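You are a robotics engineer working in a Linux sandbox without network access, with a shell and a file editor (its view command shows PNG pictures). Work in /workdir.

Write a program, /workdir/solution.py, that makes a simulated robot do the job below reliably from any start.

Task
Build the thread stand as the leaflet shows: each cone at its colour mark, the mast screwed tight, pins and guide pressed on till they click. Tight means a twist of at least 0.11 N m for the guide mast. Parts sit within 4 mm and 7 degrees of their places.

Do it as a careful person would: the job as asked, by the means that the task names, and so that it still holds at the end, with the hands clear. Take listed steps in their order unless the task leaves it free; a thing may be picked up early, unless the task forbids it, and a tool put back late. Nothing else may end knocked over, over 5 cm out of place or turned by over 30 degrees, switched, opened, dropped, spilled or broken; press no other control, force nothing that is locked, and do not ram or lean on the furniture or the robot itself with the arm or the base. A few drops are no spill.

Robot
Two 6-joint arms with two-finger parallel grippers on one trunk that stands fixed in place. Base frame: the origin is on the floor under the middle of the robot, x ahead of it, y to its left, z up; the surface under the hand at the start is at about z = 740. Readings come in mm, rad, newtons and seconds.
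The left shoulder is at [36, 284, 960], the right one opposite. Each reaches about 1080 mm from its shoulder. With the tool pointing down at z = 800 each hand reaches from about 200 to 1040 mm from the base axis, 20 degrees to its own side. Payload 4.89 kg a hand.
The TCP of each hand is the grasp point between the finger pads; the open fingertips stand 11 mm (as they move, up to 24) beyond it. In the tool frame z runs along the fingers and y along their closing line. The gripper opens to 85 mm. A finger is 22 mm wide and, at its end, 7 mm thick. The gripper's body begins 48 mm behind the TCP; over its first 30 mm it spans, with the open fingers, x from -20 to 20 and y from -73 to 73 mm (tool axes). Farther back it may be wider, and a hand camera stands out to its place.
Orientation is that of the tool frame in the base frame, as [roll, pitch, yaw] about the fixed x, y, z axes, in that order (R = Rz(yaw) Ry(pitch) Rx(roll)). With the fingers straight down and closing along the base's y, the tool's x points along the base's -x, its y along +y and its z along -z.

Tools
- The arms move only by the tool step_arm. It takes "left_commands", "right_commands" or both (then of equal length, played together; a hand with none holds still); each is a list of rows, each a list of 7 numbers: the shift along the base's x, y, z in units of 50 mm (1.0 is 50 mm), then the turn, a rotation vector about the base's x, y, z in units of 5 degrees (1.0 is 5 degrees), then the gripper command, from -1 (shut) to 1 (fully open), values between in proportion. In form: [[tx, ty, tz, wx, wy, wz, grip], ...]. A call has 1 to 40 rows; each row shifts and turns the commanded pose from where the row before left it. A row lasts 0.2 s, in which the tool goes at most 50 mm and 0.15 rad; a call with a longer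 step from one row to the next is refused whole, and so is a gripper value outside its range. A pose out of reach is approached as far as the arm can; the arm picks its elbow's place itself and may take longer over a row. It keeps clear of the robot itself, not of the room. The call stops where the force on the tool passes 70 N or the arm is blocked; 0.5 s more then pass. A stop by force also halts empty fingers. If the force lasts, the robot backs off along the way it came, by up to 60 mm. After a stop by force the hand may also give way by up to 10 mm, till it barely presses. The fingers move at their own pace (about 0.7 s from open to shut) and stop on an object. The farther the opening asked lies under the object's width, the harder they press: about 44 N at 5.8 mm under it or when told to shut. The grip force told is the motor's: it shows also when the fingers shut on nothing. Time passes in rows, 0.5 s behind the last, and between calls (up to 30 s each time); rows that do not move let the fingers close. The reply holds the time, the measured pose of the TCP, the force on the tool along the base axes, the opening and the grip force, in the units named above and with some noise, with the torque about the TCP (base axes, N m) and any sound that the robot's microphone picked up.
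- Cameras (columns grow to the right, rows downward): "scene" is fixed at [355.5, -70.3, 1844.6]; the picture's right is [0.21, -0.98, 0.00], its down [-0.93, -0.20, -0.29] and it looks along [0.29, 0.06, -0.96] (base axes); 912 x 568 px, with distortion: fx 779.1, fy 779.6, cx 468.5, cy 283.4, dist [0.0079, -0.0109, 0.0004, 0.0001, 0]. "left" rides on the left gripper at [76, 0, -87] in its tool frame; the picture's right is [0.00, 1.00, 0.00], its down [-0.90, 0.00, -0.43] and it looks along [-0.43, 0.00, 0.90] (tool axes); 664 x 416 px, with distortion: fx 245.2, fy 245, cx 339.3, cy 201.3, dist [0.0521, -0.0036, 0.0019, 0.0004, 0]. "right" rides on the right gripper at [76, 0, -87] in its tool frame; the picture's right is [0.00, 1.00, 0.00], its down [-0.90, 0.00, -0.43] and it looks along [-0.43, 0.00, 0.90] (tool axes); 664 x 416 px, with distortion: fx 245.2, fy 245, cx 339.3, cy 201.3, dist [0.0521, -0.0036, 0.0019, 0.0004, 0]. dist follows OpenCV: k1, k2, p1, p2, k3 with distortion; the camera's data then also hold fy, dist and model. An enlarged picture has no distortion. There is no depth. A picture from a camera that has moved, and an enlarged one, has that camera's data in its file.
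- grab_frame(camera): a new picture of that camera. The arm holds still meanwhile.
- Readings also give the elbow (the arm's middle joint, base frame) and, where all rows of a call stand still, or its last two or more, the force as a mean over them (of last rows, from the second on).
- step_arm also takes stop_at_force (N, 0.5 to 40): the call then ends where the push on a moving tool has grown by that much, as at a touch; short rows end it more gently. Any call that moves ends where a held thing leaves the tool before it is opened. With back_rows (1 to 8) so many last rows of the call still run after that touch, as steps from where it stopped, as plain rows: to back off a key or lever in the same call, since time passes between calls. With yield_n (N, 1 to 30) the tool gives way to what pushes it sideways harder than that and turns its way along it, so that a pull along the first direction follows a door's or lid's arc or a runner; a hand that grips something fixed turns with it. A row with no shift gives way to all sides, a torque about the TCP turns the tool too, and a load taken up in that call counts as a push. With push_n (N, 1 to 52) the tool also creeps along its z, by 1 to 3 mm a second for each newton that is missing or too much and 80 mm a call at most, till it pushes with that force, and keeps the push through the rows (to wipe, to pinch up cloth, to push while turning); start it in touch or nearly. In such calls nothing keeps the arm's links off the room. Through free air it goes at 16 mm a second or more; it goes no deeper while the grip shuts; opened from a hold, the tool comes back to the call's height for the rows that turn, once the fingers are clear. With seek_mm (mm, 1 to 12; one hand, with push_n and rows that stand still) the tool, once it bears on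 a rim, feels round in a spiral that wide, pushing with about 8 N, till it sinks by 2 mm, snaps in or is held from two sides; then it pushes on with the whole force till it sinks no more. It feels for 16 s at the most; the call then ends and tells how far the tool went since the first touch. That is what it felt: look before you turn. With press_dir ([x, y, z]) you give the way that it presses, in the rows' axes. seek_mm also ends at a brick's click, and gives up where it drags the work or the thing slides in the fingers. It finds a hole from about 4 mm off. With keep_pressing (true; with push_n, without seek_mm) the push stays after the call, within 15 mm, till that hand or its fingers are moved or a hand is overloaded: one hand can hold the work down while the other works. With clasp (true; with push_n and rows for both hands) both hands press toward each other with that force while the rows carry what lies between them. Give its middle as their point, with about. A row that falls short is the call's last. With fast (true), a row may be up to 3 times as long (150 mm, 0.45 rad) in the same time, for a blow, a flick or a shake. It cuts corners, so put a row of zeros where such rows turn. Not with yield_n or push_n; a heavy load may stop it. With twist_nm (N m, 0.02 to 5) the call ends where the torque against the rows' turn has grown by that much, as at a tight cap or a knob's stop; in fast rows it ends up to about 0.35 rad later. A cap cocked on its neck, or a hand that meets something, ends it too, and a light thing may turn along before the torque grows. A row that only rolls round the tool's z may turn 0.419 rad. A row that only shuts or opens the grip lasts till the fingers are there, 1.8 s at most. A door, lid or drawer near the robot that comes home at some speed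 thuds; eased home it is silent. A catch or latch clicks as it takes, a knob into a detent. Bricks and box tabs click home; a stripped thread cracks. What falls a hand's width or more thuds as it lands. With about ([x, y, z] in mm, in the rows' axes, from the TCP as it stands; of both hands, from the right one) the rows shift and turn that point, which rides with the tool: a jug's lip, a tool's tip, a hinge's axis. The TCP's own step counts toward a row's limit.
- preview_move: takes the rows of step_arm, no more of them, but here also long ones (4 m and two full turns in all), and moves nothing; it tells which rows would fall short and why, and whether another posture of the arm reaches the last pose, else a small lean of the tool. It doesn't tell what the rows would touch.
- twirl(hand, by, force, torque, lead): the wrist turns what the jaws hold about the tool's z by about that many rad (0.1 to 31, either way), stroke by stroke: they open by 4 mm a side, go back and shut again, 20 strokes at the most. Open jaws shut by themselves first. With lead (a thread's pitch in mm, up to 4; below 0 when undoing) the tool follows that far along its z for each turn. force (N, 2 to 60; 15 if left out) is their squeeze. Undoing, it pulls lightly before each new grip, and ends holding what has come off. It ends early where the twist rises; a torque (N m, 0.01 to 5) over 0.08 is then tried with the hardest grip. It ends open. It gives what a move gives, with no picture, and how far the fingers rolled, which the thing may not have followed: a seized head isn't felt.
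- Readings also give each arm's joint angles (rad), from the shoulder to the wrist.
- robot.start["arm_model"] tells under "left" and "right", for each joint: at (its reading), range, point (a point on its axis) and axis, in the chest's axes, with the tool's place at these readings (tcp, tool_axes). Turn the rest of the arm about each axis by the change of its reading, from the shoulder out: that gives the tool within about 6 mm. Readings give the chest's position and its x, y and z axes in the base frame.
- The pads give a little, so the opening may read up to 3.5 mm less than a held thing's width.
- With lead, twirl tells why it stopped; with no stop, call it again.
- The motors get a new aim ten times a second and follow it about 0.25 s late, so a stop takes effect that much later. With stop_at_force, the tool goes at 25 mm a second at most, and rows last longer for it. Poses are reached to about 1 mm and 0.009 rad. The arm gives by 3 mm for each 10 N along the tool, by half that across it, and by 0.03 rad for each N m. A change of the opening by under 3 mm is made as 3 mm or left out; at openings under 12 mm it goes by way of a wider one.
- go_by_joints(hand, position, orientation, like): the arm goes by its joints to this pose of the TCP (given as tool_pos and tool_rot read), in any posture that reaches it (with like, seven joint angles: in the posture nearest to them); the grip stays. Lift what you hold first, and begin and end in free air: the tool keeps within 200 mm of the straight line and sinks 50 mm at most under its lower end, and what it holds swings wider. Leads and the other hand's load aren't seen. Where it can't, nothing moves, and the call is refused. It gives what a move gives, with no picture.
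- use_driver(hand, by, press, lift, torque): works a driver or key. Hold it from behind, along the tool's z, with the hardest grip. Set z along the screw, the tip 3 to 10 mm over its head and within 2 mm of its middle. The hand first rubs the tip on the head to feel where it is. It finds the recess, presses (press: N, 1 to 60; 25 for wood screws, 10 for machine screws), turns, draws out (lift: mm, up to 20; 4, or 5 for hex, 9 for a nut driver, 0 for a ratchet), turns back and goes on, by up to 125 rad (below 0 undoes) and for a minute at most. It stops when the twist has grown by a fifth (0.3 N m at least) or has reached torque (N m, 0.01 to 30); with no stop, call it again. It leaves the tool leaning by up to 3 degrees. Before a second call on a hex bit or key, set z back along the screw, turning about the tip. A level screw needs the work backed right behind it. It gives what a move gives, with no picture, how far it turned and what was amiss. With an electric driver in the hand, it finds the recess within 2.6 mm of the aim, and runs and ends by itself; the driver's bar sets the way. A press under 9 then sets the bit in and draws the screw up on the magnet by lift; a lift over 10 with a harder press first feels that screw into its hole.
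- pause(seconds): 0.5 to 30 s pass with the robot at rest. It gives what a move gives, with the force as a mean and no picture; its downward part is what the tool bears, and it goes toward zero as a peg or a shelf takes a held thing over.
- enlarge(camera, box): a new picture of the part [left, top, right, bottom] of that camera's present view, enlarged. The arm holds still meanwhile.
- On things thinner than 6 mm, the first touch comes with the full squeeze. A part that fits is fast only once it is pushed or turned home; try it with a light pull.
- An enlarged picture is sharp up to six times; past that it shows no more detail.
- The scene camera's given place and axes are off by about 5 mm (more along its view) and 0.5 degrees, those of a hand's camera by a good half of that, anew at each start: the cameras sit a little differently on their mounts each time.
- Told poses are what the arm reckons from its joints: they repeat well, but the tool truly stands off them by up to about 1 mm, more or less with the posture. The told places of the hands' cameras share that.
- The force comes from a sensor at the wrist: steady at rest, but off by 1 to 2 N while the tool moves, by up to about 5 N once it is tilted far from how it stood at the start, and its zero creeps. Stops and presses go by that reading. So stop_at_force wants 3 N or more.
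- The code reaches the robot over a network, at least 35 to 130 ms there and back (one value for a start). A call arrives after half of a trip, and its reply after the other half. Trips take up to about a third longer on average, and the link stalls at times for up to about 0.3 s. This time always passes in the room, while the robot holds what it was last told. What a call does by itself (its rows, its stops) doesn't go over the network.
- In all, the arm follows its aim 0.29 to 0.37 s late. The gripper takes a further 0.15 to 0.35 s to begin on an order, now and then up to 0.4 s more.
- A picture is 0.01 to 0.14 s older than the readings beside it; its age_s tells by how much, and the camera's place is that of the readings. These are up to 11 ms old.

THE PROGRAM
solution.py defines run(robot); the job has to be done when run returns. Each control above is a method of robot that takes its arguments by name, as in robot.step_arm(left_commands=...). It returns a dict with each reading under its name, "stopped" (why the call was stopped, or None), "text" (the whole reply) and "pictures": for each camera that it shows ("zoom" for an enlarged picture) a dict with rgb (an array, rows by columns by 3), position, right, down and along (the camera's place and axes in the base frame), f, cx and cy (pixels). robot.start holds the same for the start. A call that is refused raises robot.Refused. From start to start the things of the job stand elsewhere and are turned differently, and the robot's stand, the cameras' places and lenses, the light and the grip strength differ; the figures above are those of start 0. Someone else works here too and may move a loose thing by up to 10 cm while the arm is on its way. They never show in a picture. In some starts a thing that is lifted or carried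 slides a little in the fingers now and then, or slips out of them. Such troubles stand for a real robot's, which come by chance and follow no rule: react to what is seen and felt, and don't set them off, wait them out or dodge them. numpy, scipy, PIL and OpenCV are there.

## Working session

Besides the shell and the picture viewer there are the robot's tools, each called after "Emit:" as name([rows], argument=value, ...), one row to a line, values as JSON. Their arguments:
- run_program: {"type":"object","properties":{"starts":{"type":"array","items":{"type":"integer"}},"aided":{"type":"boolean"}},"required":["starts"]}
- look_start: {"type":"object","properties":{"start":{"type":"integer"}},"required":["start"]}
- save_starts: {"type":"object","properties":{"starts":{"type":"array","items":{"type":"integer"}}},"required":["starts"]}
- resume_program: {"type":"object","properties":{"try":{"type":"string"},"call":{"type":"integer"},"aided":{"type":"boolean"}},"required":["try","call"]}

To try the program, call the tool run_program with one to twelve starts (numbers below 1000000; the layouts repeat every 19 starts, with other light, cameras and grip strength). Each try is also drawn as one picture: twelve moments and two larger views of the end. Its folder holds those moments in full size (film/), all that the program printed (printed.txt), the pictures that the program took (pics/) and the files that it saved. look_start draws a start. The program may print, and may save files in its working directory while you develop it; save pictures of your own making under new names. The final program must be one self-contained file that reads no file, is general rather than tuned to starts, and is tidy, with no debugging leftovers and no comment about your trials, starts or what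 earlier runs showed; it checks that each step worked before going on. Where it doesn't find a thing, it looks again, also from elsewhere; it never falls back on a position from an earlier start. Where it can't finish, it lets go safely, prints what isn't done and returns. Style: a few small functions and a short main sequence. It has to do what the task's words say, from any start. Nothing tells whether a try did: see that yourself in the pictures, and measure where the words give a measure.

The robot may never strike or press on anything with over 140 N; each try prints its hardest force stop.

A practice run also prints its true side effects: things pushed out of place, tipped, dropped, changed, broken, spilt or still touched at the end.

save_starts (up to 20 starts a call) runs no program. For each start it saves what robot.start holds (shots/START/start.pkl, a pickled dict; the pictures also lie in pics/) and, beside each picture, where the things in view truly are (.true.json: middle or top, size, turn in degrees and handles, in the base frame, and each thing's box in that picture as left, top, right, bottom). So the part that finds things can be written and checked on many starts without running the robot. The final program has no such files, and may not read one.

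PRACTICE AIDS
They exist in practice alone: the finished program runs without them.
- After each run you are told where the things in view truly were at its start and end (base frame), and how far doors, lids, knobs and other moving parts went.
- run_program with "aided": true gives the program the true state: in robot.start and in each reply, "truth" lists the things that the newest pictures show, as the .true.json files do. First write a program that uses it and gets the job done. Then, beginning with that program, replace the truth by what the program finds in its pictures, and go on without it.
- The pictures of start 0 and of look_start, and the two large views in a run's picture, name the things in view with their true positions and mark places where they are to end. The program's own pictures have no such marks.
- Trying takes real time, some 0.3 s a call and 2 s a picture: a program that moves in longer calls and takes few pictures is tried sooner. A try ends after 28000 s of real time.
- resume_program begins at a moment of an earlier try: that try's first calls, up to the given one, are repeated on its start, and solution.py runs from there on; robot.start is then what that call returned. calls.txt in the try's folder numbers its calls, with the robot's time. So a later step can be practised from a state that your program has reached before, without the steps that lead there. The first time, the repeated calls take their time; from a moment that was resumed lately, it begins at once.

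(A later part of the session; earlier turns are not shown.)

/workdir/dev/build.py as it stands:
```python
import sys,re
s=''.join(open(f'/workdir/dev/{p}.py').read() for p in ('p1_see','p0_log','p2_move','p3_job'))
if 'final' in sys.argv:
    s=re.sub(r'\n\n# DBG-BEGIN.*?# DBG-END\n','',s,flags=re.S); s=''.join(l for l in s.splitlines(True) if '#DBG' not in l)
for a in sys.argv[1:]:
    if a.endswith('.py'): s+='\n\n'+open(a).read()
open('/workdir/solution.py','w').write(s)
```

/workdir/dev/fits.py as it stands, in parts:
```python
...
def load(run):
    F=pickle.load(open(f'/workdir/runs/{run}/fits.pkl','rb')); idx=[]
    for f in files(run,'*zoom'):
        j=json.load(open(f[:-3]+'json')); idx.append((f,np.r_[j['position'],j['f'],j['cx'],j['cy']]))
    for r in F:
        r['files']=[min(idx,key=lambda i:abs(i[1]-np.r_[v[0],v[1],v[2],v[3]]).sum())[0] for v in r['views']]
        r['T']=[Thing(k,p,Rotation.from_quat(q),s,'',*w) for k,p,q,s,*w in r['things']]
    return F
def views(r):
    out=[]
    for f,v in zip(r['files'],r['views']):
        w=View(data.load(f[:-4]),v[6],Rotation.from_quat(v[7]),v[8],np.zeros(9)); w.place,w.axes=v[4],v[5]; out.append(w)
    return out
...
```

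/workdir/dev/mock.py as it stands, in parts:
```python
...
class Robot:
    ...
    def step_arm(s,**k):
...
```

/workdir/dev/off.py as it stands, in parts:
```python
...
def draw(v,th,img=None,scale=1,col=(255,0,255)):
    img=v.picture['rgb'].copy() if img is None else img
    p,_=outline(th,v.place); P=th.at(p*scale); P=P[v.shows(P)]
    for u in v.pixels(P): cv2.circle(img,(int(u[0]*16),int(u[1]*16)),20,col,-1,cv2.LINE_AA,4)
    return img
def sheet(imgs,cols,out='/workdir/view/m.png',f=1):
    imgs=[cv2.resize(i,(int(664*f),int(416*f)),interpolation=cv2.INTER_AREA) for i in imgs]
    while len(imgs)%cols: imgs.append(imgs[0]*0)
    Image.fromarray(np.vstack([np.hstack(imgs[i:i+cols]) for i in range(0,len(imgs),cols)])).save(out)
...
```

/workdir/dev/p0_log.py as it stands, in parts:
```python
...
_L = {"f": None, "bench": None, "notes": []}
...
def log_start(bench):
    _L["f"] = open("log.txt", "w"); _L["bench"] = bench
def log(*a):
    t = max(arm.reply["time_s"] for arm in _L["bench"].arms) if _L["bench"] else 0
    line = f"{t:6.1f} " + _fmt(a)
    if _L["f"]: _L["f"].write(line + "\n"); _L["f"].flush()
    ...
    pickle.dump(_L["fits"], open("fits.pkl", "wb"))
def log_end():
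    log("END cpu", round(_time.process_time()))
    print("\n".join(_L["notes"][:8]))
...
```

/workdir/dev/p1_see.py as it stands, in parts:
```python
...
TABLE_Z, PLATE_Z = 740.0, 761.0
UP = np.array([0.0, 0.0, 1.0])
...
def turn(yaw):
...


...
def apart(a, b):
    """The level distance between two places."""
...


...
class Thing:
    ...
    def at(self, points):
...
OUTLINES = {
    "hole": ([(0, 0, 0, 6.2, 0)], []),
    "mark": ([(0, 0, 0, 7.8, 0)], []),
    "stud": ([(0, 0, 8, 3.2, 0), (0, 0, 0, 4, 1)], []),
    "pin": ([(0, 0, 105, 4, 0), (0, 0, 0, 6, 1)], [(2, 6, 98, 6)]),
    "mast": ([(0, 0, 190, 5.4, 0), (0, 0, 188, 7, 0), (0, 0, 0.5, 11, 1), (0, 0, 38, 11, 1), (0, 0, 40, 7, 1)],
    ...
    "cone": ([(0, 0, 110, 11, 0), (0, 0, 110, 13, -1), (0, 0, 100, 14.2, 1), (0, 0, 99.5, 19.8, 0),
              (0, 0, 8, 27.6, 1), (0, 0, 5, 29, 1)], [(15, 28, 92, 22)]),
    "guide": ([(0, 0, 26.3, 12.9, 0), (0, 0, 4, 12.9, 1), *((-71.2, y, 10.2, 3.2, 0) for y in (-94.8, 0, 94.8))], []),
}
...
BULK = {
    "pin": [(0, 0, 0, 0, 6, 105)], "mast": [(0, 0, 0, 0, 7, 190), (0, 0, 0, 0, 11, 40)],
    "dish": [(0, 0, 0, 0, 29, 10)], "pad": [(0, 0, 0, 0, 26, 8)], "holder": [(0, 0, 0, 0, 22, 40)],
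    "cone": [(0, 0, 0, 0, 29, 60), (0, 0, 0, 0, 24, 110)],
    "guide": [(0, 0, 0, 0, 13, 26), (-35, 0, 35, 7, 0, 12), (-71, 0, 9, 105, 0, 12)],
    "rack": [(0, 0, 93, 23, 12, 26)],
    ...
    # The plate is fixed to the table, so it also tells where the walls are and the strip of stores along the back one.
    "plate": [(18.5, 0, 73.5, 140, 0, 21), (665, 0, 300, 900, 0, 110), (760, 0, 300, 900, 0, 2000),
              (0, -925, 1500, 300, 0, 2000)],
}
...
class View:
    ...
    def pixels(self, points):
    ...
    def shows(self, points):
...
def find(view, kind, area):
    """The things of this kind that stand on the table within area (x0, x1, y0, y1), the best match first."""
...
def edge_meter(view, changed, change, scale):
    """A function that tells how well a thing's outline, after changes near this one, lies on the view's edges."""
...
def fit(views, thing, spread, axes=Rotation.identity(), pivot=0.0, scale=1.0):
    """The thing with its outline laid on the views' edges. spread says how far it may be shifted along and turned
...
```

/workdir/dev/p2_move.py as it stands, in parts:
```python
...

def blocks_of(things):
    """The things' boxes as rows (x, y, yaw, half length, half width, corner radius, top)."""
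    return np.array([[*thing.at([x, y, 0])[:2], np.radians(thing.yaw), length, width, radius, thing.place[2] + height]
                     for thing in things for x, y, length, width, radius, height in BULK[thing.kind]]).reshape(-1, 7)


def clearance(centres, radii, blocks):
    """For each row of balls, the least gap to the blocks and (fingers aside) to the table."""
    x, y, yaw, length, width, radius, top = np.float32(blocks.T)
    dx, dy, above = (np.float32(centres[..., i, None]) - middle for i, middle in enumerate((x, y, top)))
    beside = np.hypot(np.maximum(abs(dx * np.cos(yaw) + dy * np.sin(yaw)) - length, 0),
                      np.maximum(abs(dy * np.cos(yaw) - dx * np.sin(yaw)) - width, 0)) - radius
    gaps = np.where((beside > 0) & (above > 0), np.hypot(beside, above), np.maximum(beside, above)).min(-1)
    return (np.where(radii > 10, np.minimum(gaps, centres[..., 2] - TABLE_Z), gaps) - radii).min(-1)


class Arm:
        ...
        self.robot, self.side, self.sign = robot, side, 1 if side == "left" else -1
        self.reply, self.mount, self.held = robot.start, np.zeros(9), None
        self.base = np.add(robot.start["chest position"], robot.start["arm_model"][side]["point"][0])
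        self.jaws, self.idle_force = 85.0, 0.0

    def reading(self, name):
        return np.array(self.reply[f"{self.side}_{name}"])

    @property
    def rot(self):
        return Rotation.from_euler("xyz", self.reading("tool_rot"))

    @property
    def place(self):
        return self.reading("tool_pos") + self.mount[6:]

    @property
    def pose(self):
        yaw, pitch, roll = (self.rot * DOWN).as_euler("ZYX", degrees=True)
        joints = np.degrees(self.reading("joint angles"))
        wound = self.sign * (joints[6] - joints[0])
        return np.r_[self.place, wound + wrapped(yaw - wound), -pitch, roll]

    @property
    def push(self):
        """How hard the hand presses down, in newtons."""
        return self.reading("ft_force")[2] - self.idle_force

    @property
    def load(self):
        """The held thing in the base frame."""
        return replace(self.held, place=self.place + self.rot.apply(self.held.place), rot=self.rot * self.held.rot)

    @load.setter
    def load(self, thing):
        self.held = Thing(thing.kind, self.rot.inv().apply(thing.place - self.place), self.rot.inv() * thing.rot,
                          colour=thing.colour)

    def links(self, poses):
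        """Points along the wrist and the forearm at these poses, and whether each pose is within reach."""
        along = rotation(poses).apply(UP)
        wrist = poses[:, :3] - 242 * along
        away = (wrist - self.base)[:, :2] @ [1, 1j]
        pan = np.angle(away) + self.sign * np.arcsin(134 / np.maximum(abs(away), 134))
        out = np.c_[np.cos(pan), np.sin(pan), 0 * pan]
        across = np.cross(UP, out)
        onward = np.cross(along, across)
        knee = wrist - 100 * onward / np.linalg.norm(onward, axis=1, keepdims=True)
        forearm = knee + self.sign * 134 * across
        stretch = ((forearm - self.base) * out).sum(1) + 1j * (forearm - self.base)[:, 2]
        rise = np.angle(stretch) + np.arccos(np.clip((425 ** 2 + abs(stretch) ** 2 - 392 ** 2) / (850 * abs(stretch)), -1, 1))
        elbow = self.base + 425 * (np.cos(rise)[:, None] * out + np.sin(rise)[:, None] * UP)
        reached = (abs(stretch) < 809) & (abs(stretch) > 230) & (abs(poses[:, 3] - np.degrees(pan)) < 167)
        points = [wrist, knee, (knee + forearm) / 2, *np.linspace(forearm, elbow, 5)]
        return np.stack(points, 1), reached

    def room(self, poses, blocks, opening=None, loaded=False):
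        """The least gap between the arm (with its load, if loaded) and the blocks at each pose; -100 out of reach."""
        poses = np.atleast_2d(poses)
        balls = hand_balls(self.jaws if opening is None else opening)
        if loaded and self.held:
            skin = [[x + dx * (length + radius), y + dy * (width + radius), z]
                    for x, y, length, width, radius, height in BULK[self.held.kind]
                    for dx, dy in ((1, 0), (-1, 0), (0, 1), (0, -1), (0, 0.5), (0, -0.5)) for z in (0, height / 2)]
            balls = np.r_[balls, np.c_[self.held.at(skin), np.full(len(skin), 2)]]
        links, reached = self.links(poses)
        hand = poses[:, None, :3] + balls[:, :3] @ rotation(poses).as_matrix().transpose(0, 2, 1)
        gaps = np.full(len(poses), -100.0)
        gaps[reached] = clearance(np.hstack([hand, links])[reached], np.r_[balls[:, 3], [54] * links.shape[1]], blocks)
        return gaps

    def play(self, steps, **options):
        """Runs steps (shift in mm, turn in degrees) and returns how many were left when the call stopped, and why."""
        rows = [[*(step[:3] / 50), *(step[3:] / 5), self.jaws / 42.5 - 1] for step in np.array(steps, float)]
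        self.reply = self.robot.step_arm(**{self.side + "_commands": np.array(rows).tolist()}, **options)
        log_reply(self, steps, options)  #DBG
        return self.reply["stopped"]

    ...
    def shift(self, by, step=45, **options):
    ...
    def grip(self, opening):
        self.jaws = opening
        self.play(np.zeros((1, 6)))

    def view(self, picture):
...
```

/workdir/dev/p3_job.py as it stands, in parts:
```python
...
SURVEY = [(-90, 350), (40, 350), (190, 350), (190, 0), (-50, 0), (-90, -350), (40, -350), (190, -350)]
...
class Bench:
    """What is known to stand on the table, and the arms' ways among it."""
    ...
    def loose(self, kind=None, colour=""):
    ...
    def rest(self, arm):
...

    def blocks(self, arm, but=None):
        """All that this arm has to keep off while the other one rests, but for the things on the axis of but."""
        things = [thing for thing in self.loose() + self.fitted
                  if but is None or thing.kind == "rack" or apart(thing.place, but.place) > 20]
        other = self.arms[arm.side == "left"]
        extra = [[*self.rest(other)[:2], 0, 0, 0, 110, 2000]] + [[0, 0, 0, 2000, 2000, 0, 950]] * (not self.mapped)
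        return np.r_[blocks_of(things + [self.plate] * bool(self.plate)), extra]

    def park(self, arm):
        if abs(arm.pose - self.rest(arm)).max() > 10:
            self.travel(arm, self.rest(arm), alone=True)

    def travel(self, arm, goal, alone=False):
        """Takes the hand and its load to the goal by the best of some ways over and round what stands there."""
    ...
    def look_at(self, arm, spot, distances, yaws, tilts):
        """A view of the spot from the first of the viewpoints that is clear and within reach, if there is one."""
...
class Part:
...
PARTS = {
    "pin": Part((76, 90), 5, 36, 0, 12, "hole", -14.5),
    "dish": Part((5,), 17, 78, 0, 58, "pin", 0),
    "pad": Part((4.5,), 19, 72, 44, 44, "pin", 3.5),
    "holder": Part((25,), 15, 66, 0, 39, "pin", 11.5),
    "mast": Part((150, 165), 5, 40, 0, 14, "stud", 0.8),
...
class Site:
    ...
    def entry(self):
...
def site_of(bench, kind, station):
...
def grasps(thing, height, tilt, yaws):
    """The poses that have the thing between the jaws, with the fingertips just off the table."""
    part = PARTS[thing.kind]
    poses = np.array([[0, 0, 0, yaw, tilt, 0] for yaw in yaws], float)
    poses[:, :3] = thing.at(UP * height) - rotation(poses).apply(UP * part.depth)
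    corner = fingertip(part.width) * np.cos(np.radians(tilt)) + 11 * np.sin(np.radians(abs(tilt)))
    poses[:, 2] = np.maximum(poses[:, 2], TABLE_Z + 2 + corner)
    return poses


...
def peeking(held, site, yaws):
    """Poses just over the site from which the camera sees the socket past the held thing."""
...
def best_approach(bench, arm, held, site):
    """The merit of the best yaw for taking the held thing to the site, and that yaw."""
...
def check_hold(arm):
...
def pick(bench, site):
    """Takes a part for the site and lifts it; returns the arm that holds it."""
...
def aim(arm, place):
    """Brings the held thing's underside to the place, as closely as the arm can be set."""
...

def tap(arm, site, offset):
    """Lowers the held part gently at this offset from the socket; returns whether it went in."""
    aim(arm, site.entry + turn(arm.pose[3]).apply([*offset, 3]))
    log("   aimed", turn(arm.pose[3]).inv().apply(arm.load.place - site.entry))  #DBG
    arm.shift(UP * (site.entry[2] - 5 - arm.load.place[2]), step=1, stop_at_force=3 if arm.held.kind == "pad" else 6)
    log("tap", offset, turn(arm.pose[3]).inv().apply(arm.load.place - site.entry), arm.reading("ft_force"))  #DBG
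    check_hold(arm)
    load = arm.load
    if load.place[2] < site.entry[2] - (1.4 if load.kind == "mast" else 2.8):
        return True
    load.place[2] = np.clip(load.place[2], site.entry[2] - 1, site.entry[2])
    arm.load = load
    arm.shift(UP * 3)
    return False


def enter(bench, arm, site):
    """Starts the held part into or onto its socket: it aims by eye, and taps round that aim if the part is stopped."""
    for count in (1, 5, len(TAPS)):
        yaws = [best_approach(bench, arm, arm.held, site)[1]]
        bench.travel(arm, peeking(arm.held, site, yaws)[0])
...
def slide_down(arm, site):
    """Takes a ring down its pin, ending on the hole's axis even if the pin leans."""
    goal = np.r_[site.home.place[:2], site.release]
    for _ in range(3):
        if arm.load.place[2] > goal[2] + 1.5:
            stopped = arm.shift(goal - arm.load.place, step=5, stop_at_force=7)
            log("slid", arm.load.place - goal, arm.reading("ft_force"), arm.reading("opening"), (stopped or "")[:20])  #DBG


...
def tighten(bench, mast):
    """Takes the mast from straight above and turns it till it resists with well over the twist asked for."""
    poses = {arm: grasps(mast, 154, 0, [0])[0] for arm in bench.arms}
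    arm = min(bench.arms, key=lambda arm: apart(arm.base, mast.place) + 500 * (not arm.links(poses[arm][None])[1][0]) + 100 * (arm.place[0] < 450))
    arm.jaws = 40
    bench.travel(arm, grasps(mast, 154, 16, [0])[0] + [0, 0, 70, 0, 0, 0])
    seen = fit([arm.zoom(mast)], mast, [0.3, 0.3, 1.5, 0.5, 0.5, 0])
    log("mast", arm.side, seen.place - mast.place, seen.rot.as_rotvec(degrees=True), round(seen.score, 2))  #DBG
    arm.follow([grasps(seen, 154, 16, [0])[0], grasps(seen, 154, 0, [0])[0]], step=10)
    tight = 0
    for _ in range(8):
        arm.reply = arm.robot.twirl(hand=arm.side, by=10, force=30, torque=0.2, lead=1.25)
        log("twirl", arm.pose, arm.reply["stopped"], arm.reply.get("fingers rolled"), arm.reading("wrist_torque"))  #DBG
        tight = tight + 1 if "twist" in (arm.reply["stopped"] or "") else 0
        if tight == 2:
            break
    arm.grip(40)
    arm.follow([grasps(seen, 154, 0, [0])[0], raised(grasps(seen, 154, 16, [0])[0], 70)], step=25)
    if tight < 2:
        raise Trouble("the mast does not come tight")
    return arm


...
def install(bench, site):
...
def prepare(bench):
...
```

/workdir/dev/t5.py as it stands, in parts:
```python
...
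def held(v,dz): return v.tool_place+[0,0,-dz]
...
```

```bash
cd /workdir; awk '/== \(.guide/{f=1} f' runs/015_start9/log.txt | cut -c1-170; grep -h " press " runs/015*/log.txt | awk '{print $0}' | python3 -c "
import sys,re
for l in sys.stdin:
    v=re.findall(r'-?\d+\.\d+',l)
    if 'snap' not in l or float(v[3])<-3: print(l.strip())"; grep -h twirl runs/015_start{6,11}/log.txt | cut -c1-200
```

```text
 741.8 == ('guide', 1)
 741.8 grasp guide right [555.9 -421.2 768.0 151.1  0.0  0.0] 35
 749.0 seen [556.8 -420.4 740.0] [0.9 0.8 0.0] [0.0 0.0 -0.1] 0.79
 752.2 low [-0.1 0.1 0.3 0.4 -0.2 -0.3] [-0.1 0.4 0.0] 0.82
 756.7 way [0.0 0.0 0.0 0.0 0.0 0.0] [789.5 -114.3 1002.2  0.2  -0.2  -0.3] 0
 761.2   truth mast [-0.5 1.3 -0.1] tilt 0 yaw -91.0
 761.2 socket [0.6 0.5 0.0] 0.73
 761.2 held [-1.9 -0.2 -0.9][0.0 0.5 0.4] 0.78 | [-1.9 -0.1 -0.0][0.0 -0.3 0.4] 0.77 | 
 763.1   aimed [0.4 -0.3 2.9]
 765.5 tap (0, 0) [-0.7 -0.2 -1.9] [-0.5 -0.1 0.1]
 768.2   truth mast [-1.1 0.8 -0.1] tilt 0 yaw -91.0
 768.2 socket [-0.1 0.0 0.0] 0.73
 768.2 held [-0.1 0.2 -1.1][-0.1 0.8 -0.0] 0.79 | [-0.0 0.1 -0.1][-0.0 -0.1 -0.1] 0.78 | 
 772.7   aimed [-0.6 0.5 3.3]
 775.2 tap (0, 0) [-1.1 0.4 -5.4] [0.5 -0.9 0.1]
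 777.5 press [0.7 0.9 -6.7] None [-2.7 -2.1 23.3]
 778.6   ease 9.1 954.8582397290149
 779.5   ease 3.8 954.958239729015
 780.4   ease 1.7 955.458239729015
 782.6 pull False 3.7999999999999545 -0.09999999999999998
 785.8   reply right snap None [775.3 -137.8 935.7  -0.2  -0.1  -0.2] [0.0 -2.1 22.7] 25.6 35.4
 785.8 press [1.0  0.5 -25.7] snap [0.0 -2.1 22.7]
 786.9   ease 7.1 935.7582397290149
 787.8   ease 3.8 935.7582397290149
 788.6   ease 2.1 935.7582397290149
 791.4 CONFIRM guide [-1.0 0.6 -0.3] [0.0 0.0 -0.2] 0.82 1
 795.0 END cpu 41
89.6 press [2.7 0.0 -3.6] snap [-0.8 -0.1 26.3]
119.4 press [3.0 0.8 -4.5] snap [-1.4 2.7 25.3]
86.0 press [1.6 0.6 -7.5] snap [0.2 4.2 23.6]
115.1 press [2.4 0.5 -6.9] snap [-0.8 3.3 23.1]
147.3 press [2.8 0.7 -5.2] snap [0.8 4.7 24.4]
803.4 press [0.7 0.5 -5.5] snap [-3.6 -2.4 24.9]
83.9 press [2.5 0.0 -9.9] snap [0.2 -0.2 19.9]
112.7 press [2.8 0.0 -6.6] snap [-0.9 4.3 24.2]
117.2 press [2.6 -0.1 -4.3] snap [-0.2 3.1 25.9]
85.3 press [3.0 0.2 -9.5] snap [0.1 1.5 21.3]
114.3 press [2.3 0.3 -8.7] snap [-0.7 2.4 21.3]
144.3 press [1.9 0.4 -6.1] snap [-1.2 2.2 22.3]
757.9 press [1.2 -0.3 -6.3] snap [-3.3 -1.6 24.8]
85.9 press [3.0 1.0 -5.6] snap [-0.2 3.4 25.1]
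115.5 press [1.8 0.3 -5.0] snap [-0.5 1.4 25.7]
86.3 press [2.6 0.2 -7.4] snap [0.4 3.5 23.6]
117.9 press [2.2 0.5 -8.5] snap [-0.2 0.6 22.1]
702.5 press [0.6 -1.1 -5.7] snap [-1.5 -1.6 23.9]
81.4 press [2.7  0.2 -10.2] snap [0.8 2.8 17.9]
110.1 press [2.2 -0.5 -10.2] snap [0.4 2.7 21.0]
150.8 press [3.5 0.1 -7.4] snap [0.0 4.2 21.9]
677.6 press [0.4 -0.3 -5.8] snap [-3.0 -4.7 25.3]
81.5 press [3.2 0.3 -6.2] snap [-1.3 2.1 21.9]
138.1 press [0.7 0.1 -6.5] snap [-1.3 5.8 24.4]
727.4 press [0.1 -0.3 -4.9] snap [-0.7 -3.3 25.9]
81.5 press [2.2 1.1 -3.9] snap [-1.9 2.4 26.6]
122.8 press [3.7 0.8 -8.3] snap [-0.7 1.3 17.4]
155.6 press [2.2 0.3 -6.5] snap [0.4 4.1 24.4]
777.5 press [0.7 0.9 -6.7] None [-2.7 -2.1 23.3]
785.8 press [1.0  0.5 -25.7] snap [0.0 -2.1 22.7]
 469.7 twirl [727.0 14.5 922.4 -32.9  0.2  0.2] None 10.001 [-0.0 0.0 -0.0]
 511.1 twirl [726.8 14.9 920.6 -66.1  0.4  0.4] None 10.001 [-0.1 0.1 0.0]
 537.9 twirl [726.7 15.0 920.0 -63.1  0.5  0.0] the twist at the wrist rose to the torque asked for 4.119 [-0.0 0.0 -0.0]
 571.8 twirl [727.7 14.8 919.9 -5.2  0.4 -0.1] the twist at the wrist rose to the torque asked for 1.972 [-0.0 0.0 -0.0]
 511.3 twirl [779.9 -89.0 923.9 -33.3  0.1  0.2] None 10.001 [-0.1 0.1 0.0]
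 554.1 twirl [779.6 -89.0 922.4 -66.0 -0.4  0.3] None 10.001 [-0.1 0.0 0.0]
 619.0 twirl [781.1 -87.0 922.3 42.6 -0.1  0.4] None 8.133 [-0.0 0.1 0.0]
 657.1 twirl [781.3 -90.7 922.0 -46.1 -0.1 -0.2] the twist at the wrist rose to the torque asked for 4.311 [-0.1 0.1 0.0]
 672.3 twirl [780.7 -92.9 921.8 -77.6  0.1 -0.2] the twist at the wrist rose to the torque asked for 0.471 [-0.1 0.1 0.0]
```

```bash
cd /workdir
for s in 11 18 6; do grep -E "grasp mast| catch | mast (left|right) " runs/015_start$s/log.txt | cut -c1-150; done; grep -h -E "^ *[0-9.]+ mast " runs/015*/log.txt
cd dev; cat > t19.py <<'E'
from fits import *
S=[]
for run in ['015_start%d'%s for s in (6,7,8,9,10,11,13,16)]:
    for r in load(run):
        if r['T'][0].kind=='cone' and abs(r['T'][1].place[2]-740)<.1: S.append((views(r)[0],r['T'][1]))
S=S[::3]; print(len(S))
OUTLINES['cone']=([(0, 0, 110, 11, 0), (0, 0, 110, 13, -1), (0, 0, 100, 14.2, 1), (0, 0, 99.5, 19.8, 0)], [(15, 28, 92, 22)])
S=[(v,fit([v],t,[1,1,0,0,0,0])) for v,t in S]
def sc(c,f,blur=1):
    OUTLINES['cone']=(c,f)
    return np.mean([edge_meter(v,lambda c:replace(t,place=t.place+c[:3]),np.zeros(6),1)(np.zeros((1,6)),blur).mean() for v,t in S])
Rs=np.arange(25,30.1,.5); print('   ',Rs)
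for z in (0,2,4,6,8,10): print(z,np.array([sc([(0,0,z,R,1)],[]) for R in Rs]))
for a in (26.5,27,27.5,28,28.5): print('flank',a,np.array([sc([],[(15,a,92,b)]) for b in (21,21.5,22,22.5,23,23.5)]))
OUTLINES['cone']=([(0,0,8,27.6,1),(0,0,5,29,1)],[(15, 28, 92, 22)])
ims=[draw(v,t) for v,t in S[:3]]
F=load('015_start11'); m=[r for r in F if r['T'][0].kind=='mast']
for r in m[2:3]+m[4:6]:
    v=views(r)[0]; ims.append(draw(v,r['T'][1],draw(v,r['T'][0],col=(255,255,0))))
sheet(ims,3,f=.8)
E
python3 t19.py
```

```text
 430.2 grasp mast left [803.0 152.4 901.0  0.0  0.0  0.0] 36
 457.1 catch [780.6 -88.8 765.9] 4.4
 465.8 mast left [0.2 0.3 -0.5] [-0.2 0.0 0.0] 0.49
 389.9 grasp mast left [786.7 150.4 901.0  0.0  0.0  0.0] 36
 415.1 catch [781.8 -87.1 765.8] 6.1
 424.7 mast left [0.3 0.2 -0.2] [-0.1 -0.1 0.0] 0.63
 387.8 grasp mast left [740.8 222.8 901.0  0.0  0.0  0.0] 37
 414.7 catch [728.0 13.7 765.8] 4.7
 425.3 mast left [0.2 -0.6 -1.2] [0.0 0.3 0.0] 0.47
 471.9 mast left [0.2 0.3 -1.0] [-0.1 0.2 0.0] 0.62
 465.8 mast left [0.2 0.3 -0.5] [-0.2 0.0 0.0] 0.49
 426.9 mast right [0.4 -0.0 -0.7] [0.1 -0.0 0.0] 0.55
 425.7 mast right [0.2 0.6 -0.5] [-0.2 0.0 0.0] 0.46
 425.1 mast left [0.2 0.0 -0.4] [0.1 0.2 0.0] 0.62
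 424.7 mast left [0.3 0.2 -0.2] [-0.1 -0.1 0.0] 0.63
 425.3 mast left [0.2 -0.6 -1.2] [0.0 0.3 0.0] 0.47
 421.8 mast left [0.2 -0.4 0.1] [0.1 0.1 0.0] 0.59
 421.6 mast left [0.3 -0.4 -0.5] [-0.1 0.2 0.0] 0.56
 464.4 mast right [0.2 0.2 -0.3] [-0.1 0.1 0.0] 0.58
17
    [25.  25.5 26.  26.5 27.  27.5 28.  28.5 29.  29.5 30. ]
0 [0.45 0.51 0.55 0.6  0.63 0.55 0.46 0.44 0.4  0.35 0.31]
2 [0.37 0.48 0.55 0.59 0.64 0.64 0.53 0.45 0.43 0.38 0.34]
4 [0.27 0.41 0.53 0.58 0.63 0.68 0.63 0.5  0.43 0.41 0.37]
6 [0.18 0.29 0.45 0.58 0.63 0.66 0.69 0.58 0.46 0.42 0.4 ]
8 [0.13 0.18 0.31 0.5  0.63 0.67 0.69 0.66 0.53 0.44 0.41]
10 [0.12 0.12 0.18 0.34 0.56 0.69 0.71 0.69 0.61 0.48 0.43]
flank 26.5 [0.35 0.4  0.46 0.48 0.46 0.42]
flank 27 [0.36 0.41 0.47 0.5  0.48 0.43]
flank 27.5 [0.37 0.43 0.49 0.52 0.5  0.45]
flank 28 [0.4  0.47 0.53 0.57 0.54 0.49]
flank 28.5 [0.45 0.52 0.59 0.62 0.6  0.54]
```

View /workdir/view/m.png

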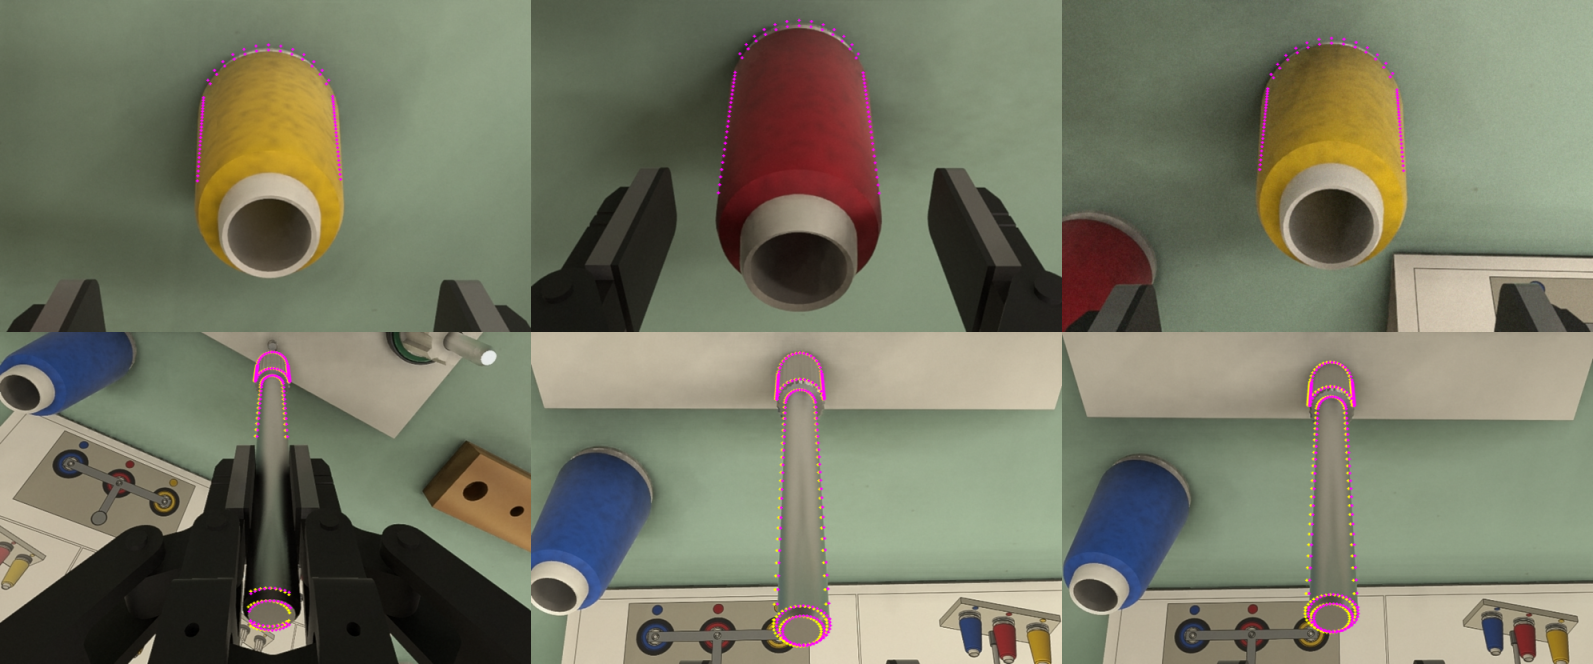

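```bash
cd /workdir; for f in runs/015*/log.txt; do python3 - $f <<'E'
import sys,re,numpy as np
L=open(sys.argv[1]).read().splitlines()
P=[float(x) for x in re.findall(r'-?\d+\.\d+',[l for l in L if ' marks' in l][0])][1:3]; S=np.array(P)+[72,0]
a=[l for l in L if re.match(r' *[\d.]+ mast ',l)]
if a:
    side=a[0].split()[2]; o=[]
    for l in L:
        if ' twirl ' in l or ' catch ' in l:
            v=[float(x) for x in re.findall(r'-?\d+\.\d+',l)]; o.append(f"({v[1]-S[0]:.1f},{v[2]-S[1]:.1f})"+(f"{v[7]:.1f}" if 'twirl' in l else ''))
    print(sys.argv[1][9:16],side,round(np.hypot(*(S-[60,420 if side=='left' else -420]))),*o)
E
done
```

```text
start10 left 824 (2.4,-1.2) (0.9,-0.7)10.0 (0.5,-0.1)10.0 (0.8,-1.0)4.2 (0.8,-1.1)0.0
start11 left 881 (2.4,0.8) (1.7,0.6)10.0 (1.4,0.6)10.0 (2.9,2.6)8.1 (3.1,-1.1)4.3 (2.5,-3.3)0.5
start13 right 766 (-0.6,-1.4) (-1.0,0.1)10.0 (-0.5,0.3)10.0 (-0.7,0.2)3.5 (-0.4,-0.2)0.0
start16 right 743 (1.1,-0.3) (0.9,-0.3)10.0 (0.5,0.0)10.0 (0.8,-0.5)3.5 (0.9,-0.6)0.0
start17 left 825 (0.8,-2.2) (-0.1,-0.4)10.0 (-0.4,-0.7)10.0 (-0.2,-0.8)6.9 (-1.2,-0.8)0.5 (0.0,0.0)4.9
start18 left 878 (3.8,-1.1) (1.1,-0.7)10.0 (1.7,-1.4)10.0 (2.2,0.7)4.4 (2.3,1.0)0.0
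start6/ left 780 (1.2,-0.8) (0.2,0.0)10.0 (0.0,0.4)10.0 (-0.1,0.5)4.1 (0.9,0.3)2.0
start7/ left 839 (1.8,-2.8) (-0.7,-0.9)10.0 (-0.6,-0.7)10.0 (-0.3,0.3)4.5 (0.2,-0.2)0.3
start8/ left 875 (3.4,-2.2) (-0.4,-0.8)10.0 (-0.3,-0.8)10.0 (-0.6,-1.0)7.6 (-0.5,-0.5)3.8
start9/ right 766 (2.1,-0.9) (0.8,0.3)10.0 (1.0,0.3)10.0 (0.8,0.4)7.5 (1.0,0.1)3.7
```

```bash
cd /workdir; grep -h " twirl " runs/015_start{17,8,9}/log.txt | cut -c1-140; grep -n -i "twirl" runs/015_start17/calls.txt | head; ls runs/015_start17; cat runs/015_start17/printed.txt | head
```

```text
 469.8 twirl [778.4 14.1 923.8 -33.5  0.4  0.2] None 10.001 [-0.1 -0.1 0.0]
 512.0 twirl [778.1 13.8 922.3 -66.4  0.5  0.8] None 10.001 [-0.1 -0.0 0.0]
 575.5 twirl [778.3 13.7 922.2 53.8  0.2  0.0] None 6.929 [-0.1 -0.1 0.0]
 589.7 twirl [777.3 13.7 922.2 20.0  0.1  0.2] the twist at the wrist rose to the torque asked for 0.471 [-0.1 -0.0 0.0]
 639.2 twirl [778.5 14.5 921.5 80.1 -0.2  0.1] the twist at the wrist rose to the torque asked for 4.852 [-0.1 -0.0 0.0]
 466.5 twirl [774.6 -84.8 922.5 -32.9  0.3  0.1] None 10.001 [-0.0 0.0 0.0]
 507.6 twirl [774.7 -84.8 920.4 -65.7  0.5  0.2] None 10.001 [0.0 0.2 0.0]
 575.6 twirl [774.4 -85.0 920.4 11.1  0.3 -0.0] the twist at the wrist rose to the torque asked for 7.627 [0.0 0.1 -0.0]
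 604.1 twirl [774.5 -84.5 920.7 -49.1  0.1 -0.0] the twist at the wrist rose to the torque asked for 3.805 [0.1 0.1 0.0]
 508.8 twirl [773.6 -137.9 923.5 -33.1  0.2  -0.2] None 10.001 [0.0 0.0 -0.0]
 549.4 twirl [773.8 -137.9 922.1 -66.3  0.7  -0.2] None 10.001 [0.1 0.0 -0.0]
 614.4 twirl [773.6 -137.8 922.0  8.1  0.1  -0.1] the twist at the wrist rose to the torque asked for 7.522 [0.0 0.0 0.0]
 654.2 twirl [773.8 -138.1 922.0 129.7  0.2  -0.1] the twist at the wrist rose to the torque asked for 3.7 [0.0 0.0 0.0]
305:305 469.8 s twirl
306:306 512.0 s twirl
307:307 575.5 s twirl
308:308 589.7 s twirl
309:309 639.2 s twirl
calls.txt
film
film.png
fits.pkl
log.txt
pics
printed.txt
solution.py
```

```bash
cd /workdir/dev; cp p1_see.py /tmp/p1_015.py; cp p2_move.py /tmp/p2_015.py; cp p3_job.py /tmp/p3_015.py; cat > ed.py <<'E'
class Ed:
    def __init__(s,f): s.f=f; s.s=open(f).read()
    def rep(s,a,b):
        assert s.s.count(a)==1,(s.s.count(a),a); s.s=s.s.replace(a,b)
    def fn(s,name,new):
        a=s.s.index(f'\ndef {name}(')+1; b=s.s.find('\n\n\n',a)
        s.s=s.s[:a]+new.strip('\n')+(s.s[b:] if b>0 else '\n') if new else s.s[:a]+s.s[b+3:]
    def meth(s,name,new):
        a=s.s.index(f'\n    def {name}(')+1; b=min(x for x in (s.s.find('\n\n    def ',a),s.s.find('\n\n    @',a),s.s.find('\n\n\n',a),len(s.s)) if x>0)
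        s.s=s.s[:a]+new.strip('\n')+s.s[b:]
    def save(s): open(s.f,'w').write(s.s)
E
python3 - <<'E'
from ed import Ed
e=Ed('p1_see.py')
e.rep(''',
              (0, 0, 8, 27.6, 1), (0, 0, 5, 29, 1)], [(15, 28, 92, 22)]),''',''',
              (0, 0, 10, 28, 1)], [(15, 29, 92, 22.5)]),''')
e.rep('(0, 0, 0, 6, 1)], [(2, 6, 98, 6)]','(0, 0, 0, 5.5, 1)], [(2, 6, 98, 6)]')
e.rep('''    @property
    def yaw(self):
        return self.rot.as_euler("ZYX", degrees=True)[0]

    @property
    def top(self):
        return self.place[2] + max(box[5] for box in BULK[self.kind])

    def upper(self, length):
        return replace(self, shown=(self.top - self.place[2] - length, 999))
''','''    @property
    def length(self):
        return max(box[5] for box in BULK[self.kind])

    @property
    def radius(self):
        return max(box[4] for box in BULK[self.kind])

    @property
    def middle(self):
        return self.at(UP * self.length / 2)

    @property
    def lying(self):
        return bool(self.rot.apply(UP)[2] < 0.7)

    @property
    def yaw(self):
        """Where its x points, or its top if it lies."""
        x, y, _ = self.rot.apply(UP if self.lying else [1, 0, 0])
        return np.degrees(np.arctan2(y, x))

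    @property
    def boxes(self):
        """The room that it takes, as rows (x, y, yaw, half length, half width, corner radius, top)."""
        if self.lying:
            x, y, z = self.middle
            return [[x, y, self.yaw, self.length / 2 - self.radius / 2, 0, self.radius, z + self.radius]]
        return [[*self.at([x, y, 0])[:2], self.yaw, length, width, radius, self.place[2] + height]
                for x, y, length, width, radius, height in BULK[self.kind]]

    @property
    def top(self):
        return max(box[6] for box in self.boxes)

    @property
    def floor(self):
        """The height of the table or of the plate, whichever it rests on."""
        low = self.middle[2] - self.radius if self.lying else self.place[2]
        return PLATE_Z if low > TABLE_Z + 10 else TABLE_Z

    def upper(self, length):
        return replace(self, shown=(self.length - length, 999))
''')
e.rep('''"plate": [(18.5, 0, 73.5, 140, 0, 21), (665, 0, 300, 900, 0, 110), (760, 0, 300, 900, 0, 2000),
              (0, -925, 1500, 300, 0, 2000)],''','''"plate": [(18.5, 0, 73.5, 140, 0, 21), (72, 0, 0, 0, 4, 29), (665, 0, 300, 900, 0, 110),
              (760, 0, 300, 900, 0, 2000), (0, -925, 1500, 300, 0, 2000)],''')
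e.save()
e=Ed('p2_move.py')
e.fn('blocks_of','')
e.rep('''    x, y, yaw, length, width, radius, top = np.float32(blocks.T)
''','''    x, y, yaw, length, width, radius, top = np.float32(blocks).T
    cos, sin = np.cos(np.radians(yaw)), np.sin(np.radians(yaw))
''')
e.rep('dx * np.cos(yaw) + dy * np.sin(yaw)','dx * cos + dy * sin'); e.rep('dy * np.cos(yaw) - dx * np.sin(yaw)','dy * cos - dx * sin')
e.rep('for z in (0, height / 2)]','for z in (0, height / 2, height)]')
e.save()
e=Ed('p3_job.py')
e.meth('blocks','''
    def blocks(self, arm, but=None):
        """All that this arm has to keep off while the other one rests, but for that thing and what it rests on."""
        boxes = [box for thing in self.loose() + self.fitted for box in thing.boxes
                 if not but or thing.kind == "rack" or thing.lying != but.lying or apart(thing.place, but.place) > 20]
        if self.plate:
            boxes += self.plate.boxes[bool(but and but.floor == PLATE_Z):]
        if not self.mapped:
            boxes.append([0, 0, 0, 2000, 2000, 0, 950])
        return boxes + [[*self.rest(self.arms[arm.side == "left"])[:2], 0, 0, 0, 110, 2000]]
''')
e.rep('Part((4.5,), 19, 72, 44, 44,','Part((4.5,), 19, 72, 41, 42,')
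e.rep('torque=0.2,','torque=0.16,')
e.rep('poses[:, 2], TABLE_Z + 2 + corner','poses[:, 2], thing.floor + 2 + corner')
e.fn('tap','''
def tap(arm, site, offset):
    """Lowers the held part gently at this offset from the socket, as long as it sinks; returns whether it went in."""
    aim(arm, site.entry + turn(arm.pose[3]).apply([*offset, 3]))
    log("   aimed", turn(arm.pose[3]).inv().apply(arm.load.place - site.entry))  #DBG
    for least in (0.8, 1.8, 2.8):
        arm.shift(UP * (site.entry[2] - 5 - arm.load.place[2]), step=1, stop_at_force=3 if arm.held.kind == "pad" else 6)
        log("tap", offset, turn(arm.pose[3]).inv().apply(arm.load.place - site.entry), arm.reading("ft_force"))  #DBG
        check_hold(arm)
        load = arm.load
        depth = site.entry[2] - load.place[2]
        if depth > (1.4 if load.kind == "mast" else 2.8):
            return True
        if depth < least:
            break
    load.place[2] = np.clip(load.place[2], site.entry[2] - 2, site.entry[2])
    arm.load = load
    arm.shift(UP * 4)
    return False
''')
e.rep('''    goal = np.r_[site.home.place[:2], site.release]
''','''    if arm.held.kind == "pad":
        arm.grip(44.2)
    goal = np.r_[site.home.place[:2], site.release]
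''')
e.save()
e=Ed('p2_move.py')
e.rep('''        self.play(np.zeros((1, 6)))''','''        self.play(np.zeros((3, 6)))''')
e.save()
e=Ed('p0_log.py')
e.rep('def log_end():','''def drop_hook(arm, rows, options):
    """practice only: opens the jaws part way along a carry"""
    d = _L.get("drop")
    if not d or not arm.held or options or len(rows) < 5 or np.abs(np.array(rows)[:, :2]).sum() < 1.5 or arm.held.kind != d[0][0]: return None
    k = max(1, min(len(rows) - 1, int(len(rows) * d.pop(0)[1])))
    g = (PARTS[arm.held.kind].width + 14) / 42.5 - 1
    rows = [r[:6] + [r[6] if i < k - 1 else g] for i, r in enumerate(rows[:k + 3])]
    arm.reply = arm.robot.step_arm(**{arm.side + "_commands": np.array(rows).tolist()})
    log("DROPPED", arm.held.kind, arm.load.place, arm.reply.get("heard"))
    arm.reply["stopped"] = "left the tool"
    return True
def log_end():''')
e.save()
e=Ed('p2_move.py')
e.rep('''        self.reply = self.robot.step_arm(''','''        if drop_hook(self, rows, options): return self.reply["stopped"]  #DBG
        self.reply = self.robot.step_arm(''')
e.save()
E
cat > x2.py <<'E'
def run(robot):
    import pickle
    bench = Bench(robot); log_start(bench); prepare(bench)
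    rg = np.random.default_rng(int(abs(robot.start["left_tool_pos"][0]) * 10))
    install(bench, site_of(bench, "pin", int(rg.integers(3))))
    for kind, station in [("pin", 0), ("pin", 2), ("dish", 0), ("dish", 2), ("pad", 1), ("holder", 0), ("holder", 1), ("holder", 2), ("mast", 1), ("cone", 0), ("cone", 2), ("guide", 1)]:
        try:
            site = site_of(bench, kind, station)
            if not bench.loose(kind, site.home.colour): continue
            _L["drop"] = [(kind, rg.uniform(0.25, 0.95))]
            arm = pick(bench, site)
            bench.travel(arm, peeking(arm.held, site, [best_approach(bench, arm, arm.held, site)[1]])[0])
            arm.grip(70); arm.held = None
        except Trouble as t:
            log("T", t)
        for arm in bench.arms:
            if arm.place[2] < 960: arm.shift(UP * (960 - arm.place[2]))
    bench.mapped = False
    out = []
    for yaw in (0, 35):
        for dx, dy in SURVEY:
            arm = bench.arms[dy < 0]
            if bench.look_at(arm, bench.plate.at([dx, dy, 0]), (365, 400), [yaw], (0, 8, 16, 24)):
                r = robot.grab_frame(camera=arm.side); v = arm.view(r["pictures"][arm.side]); zs = []
                for t in r["truth"]:
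                    c = np.array(t["centre"], float)
                    if yaw == 0 and (t["tilt"] > 20 or c[2] > 762 and "pin" not in t["name"] and "thread cone" not in t["name"]) and v.shows(c[None])[0] and apart(c, v.place) < 190:
                        h = max(t["size"]) * 0.5 + 25; u = v.pixels(c); k = h * 245 / (v.place[2] - c[2])
                        b = np.int32(np.clip(np.r_[u - [1.6 * k, k], u + [1.6 * k, k]], 0, [664, 416] * 2)).tolist()
                        zs.append((t["name"], c, robot.enlarge(camera=arm.side, box=b)["pictures"]["zoom"]))
                out.append(dict(pic=r["pictures"][arm.side], truth=r["truth"], place=arm.place, rot=arm.rot.as_quat(), opening=v.opening, mount=arm.mount, zooms=zs))
    pickle.dump(dict(views=out, plate=bench.plate.place, known=[(t.kind, t.place, t.yaw) for t in bench.things + bench.fitted if t.kind in ("rack", "leaflet", "pin")]), open("drops.pkl", "wb"))
    log_end()
E
python3 build.py; python3 mock.py 0; python3 build.py x2.py; python3 - <<'E'
import sys; sys.path.insert(0,'/workdir/dev'); import data,json,glob
print(data.MID)
j=json.load(open(glob.glob('/workdir/shots/2/pics/*scene*true.json')[0])); j=j if isinstance(j,list) else j.get('things',j); print(j[0])
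E
```

```text
0 sim 417 calls 234 cpu 5 ['4', '4'] pinL0:39 pinL0:38 pinL16:33 disL0:40 disL0:39 disL0:39 padL0:40 padL0:40 padL0:40 holR0:37 holR0:40 holR0:40 masR8:38 conR0:39 conR0:39 conR0:38 guiR0:40
    ['mast right [0.00 0.00 0.00] [0.00 0.00 0.00] 1.0']
{0: (655, -85), 1: (755, -35), 2: (655, -135), 3: (655, 65), 4: (705, -85), 5: (605, 15), 6: (655, 15), 7: (655, -85), 8: (705, -85), 9: (705, -135), 10: (705, 15), 11: (705, -85), 12: (805, 65), 13: (705, -135), 14: (705, -85), 15: (705, 15), 16: (655, -85), 17: (705, 15), 18: (705, -85)}
{'name': 'spool dish', 'centre': [542.0, -207.0, 745.0], 'size': [58.0, 58.0, 10.0], 'yaw': 1.0, 'tilt': 0, 'foot_top_z': [740.0, 750.0], 'box': [439, 374, 470, 407]}
```

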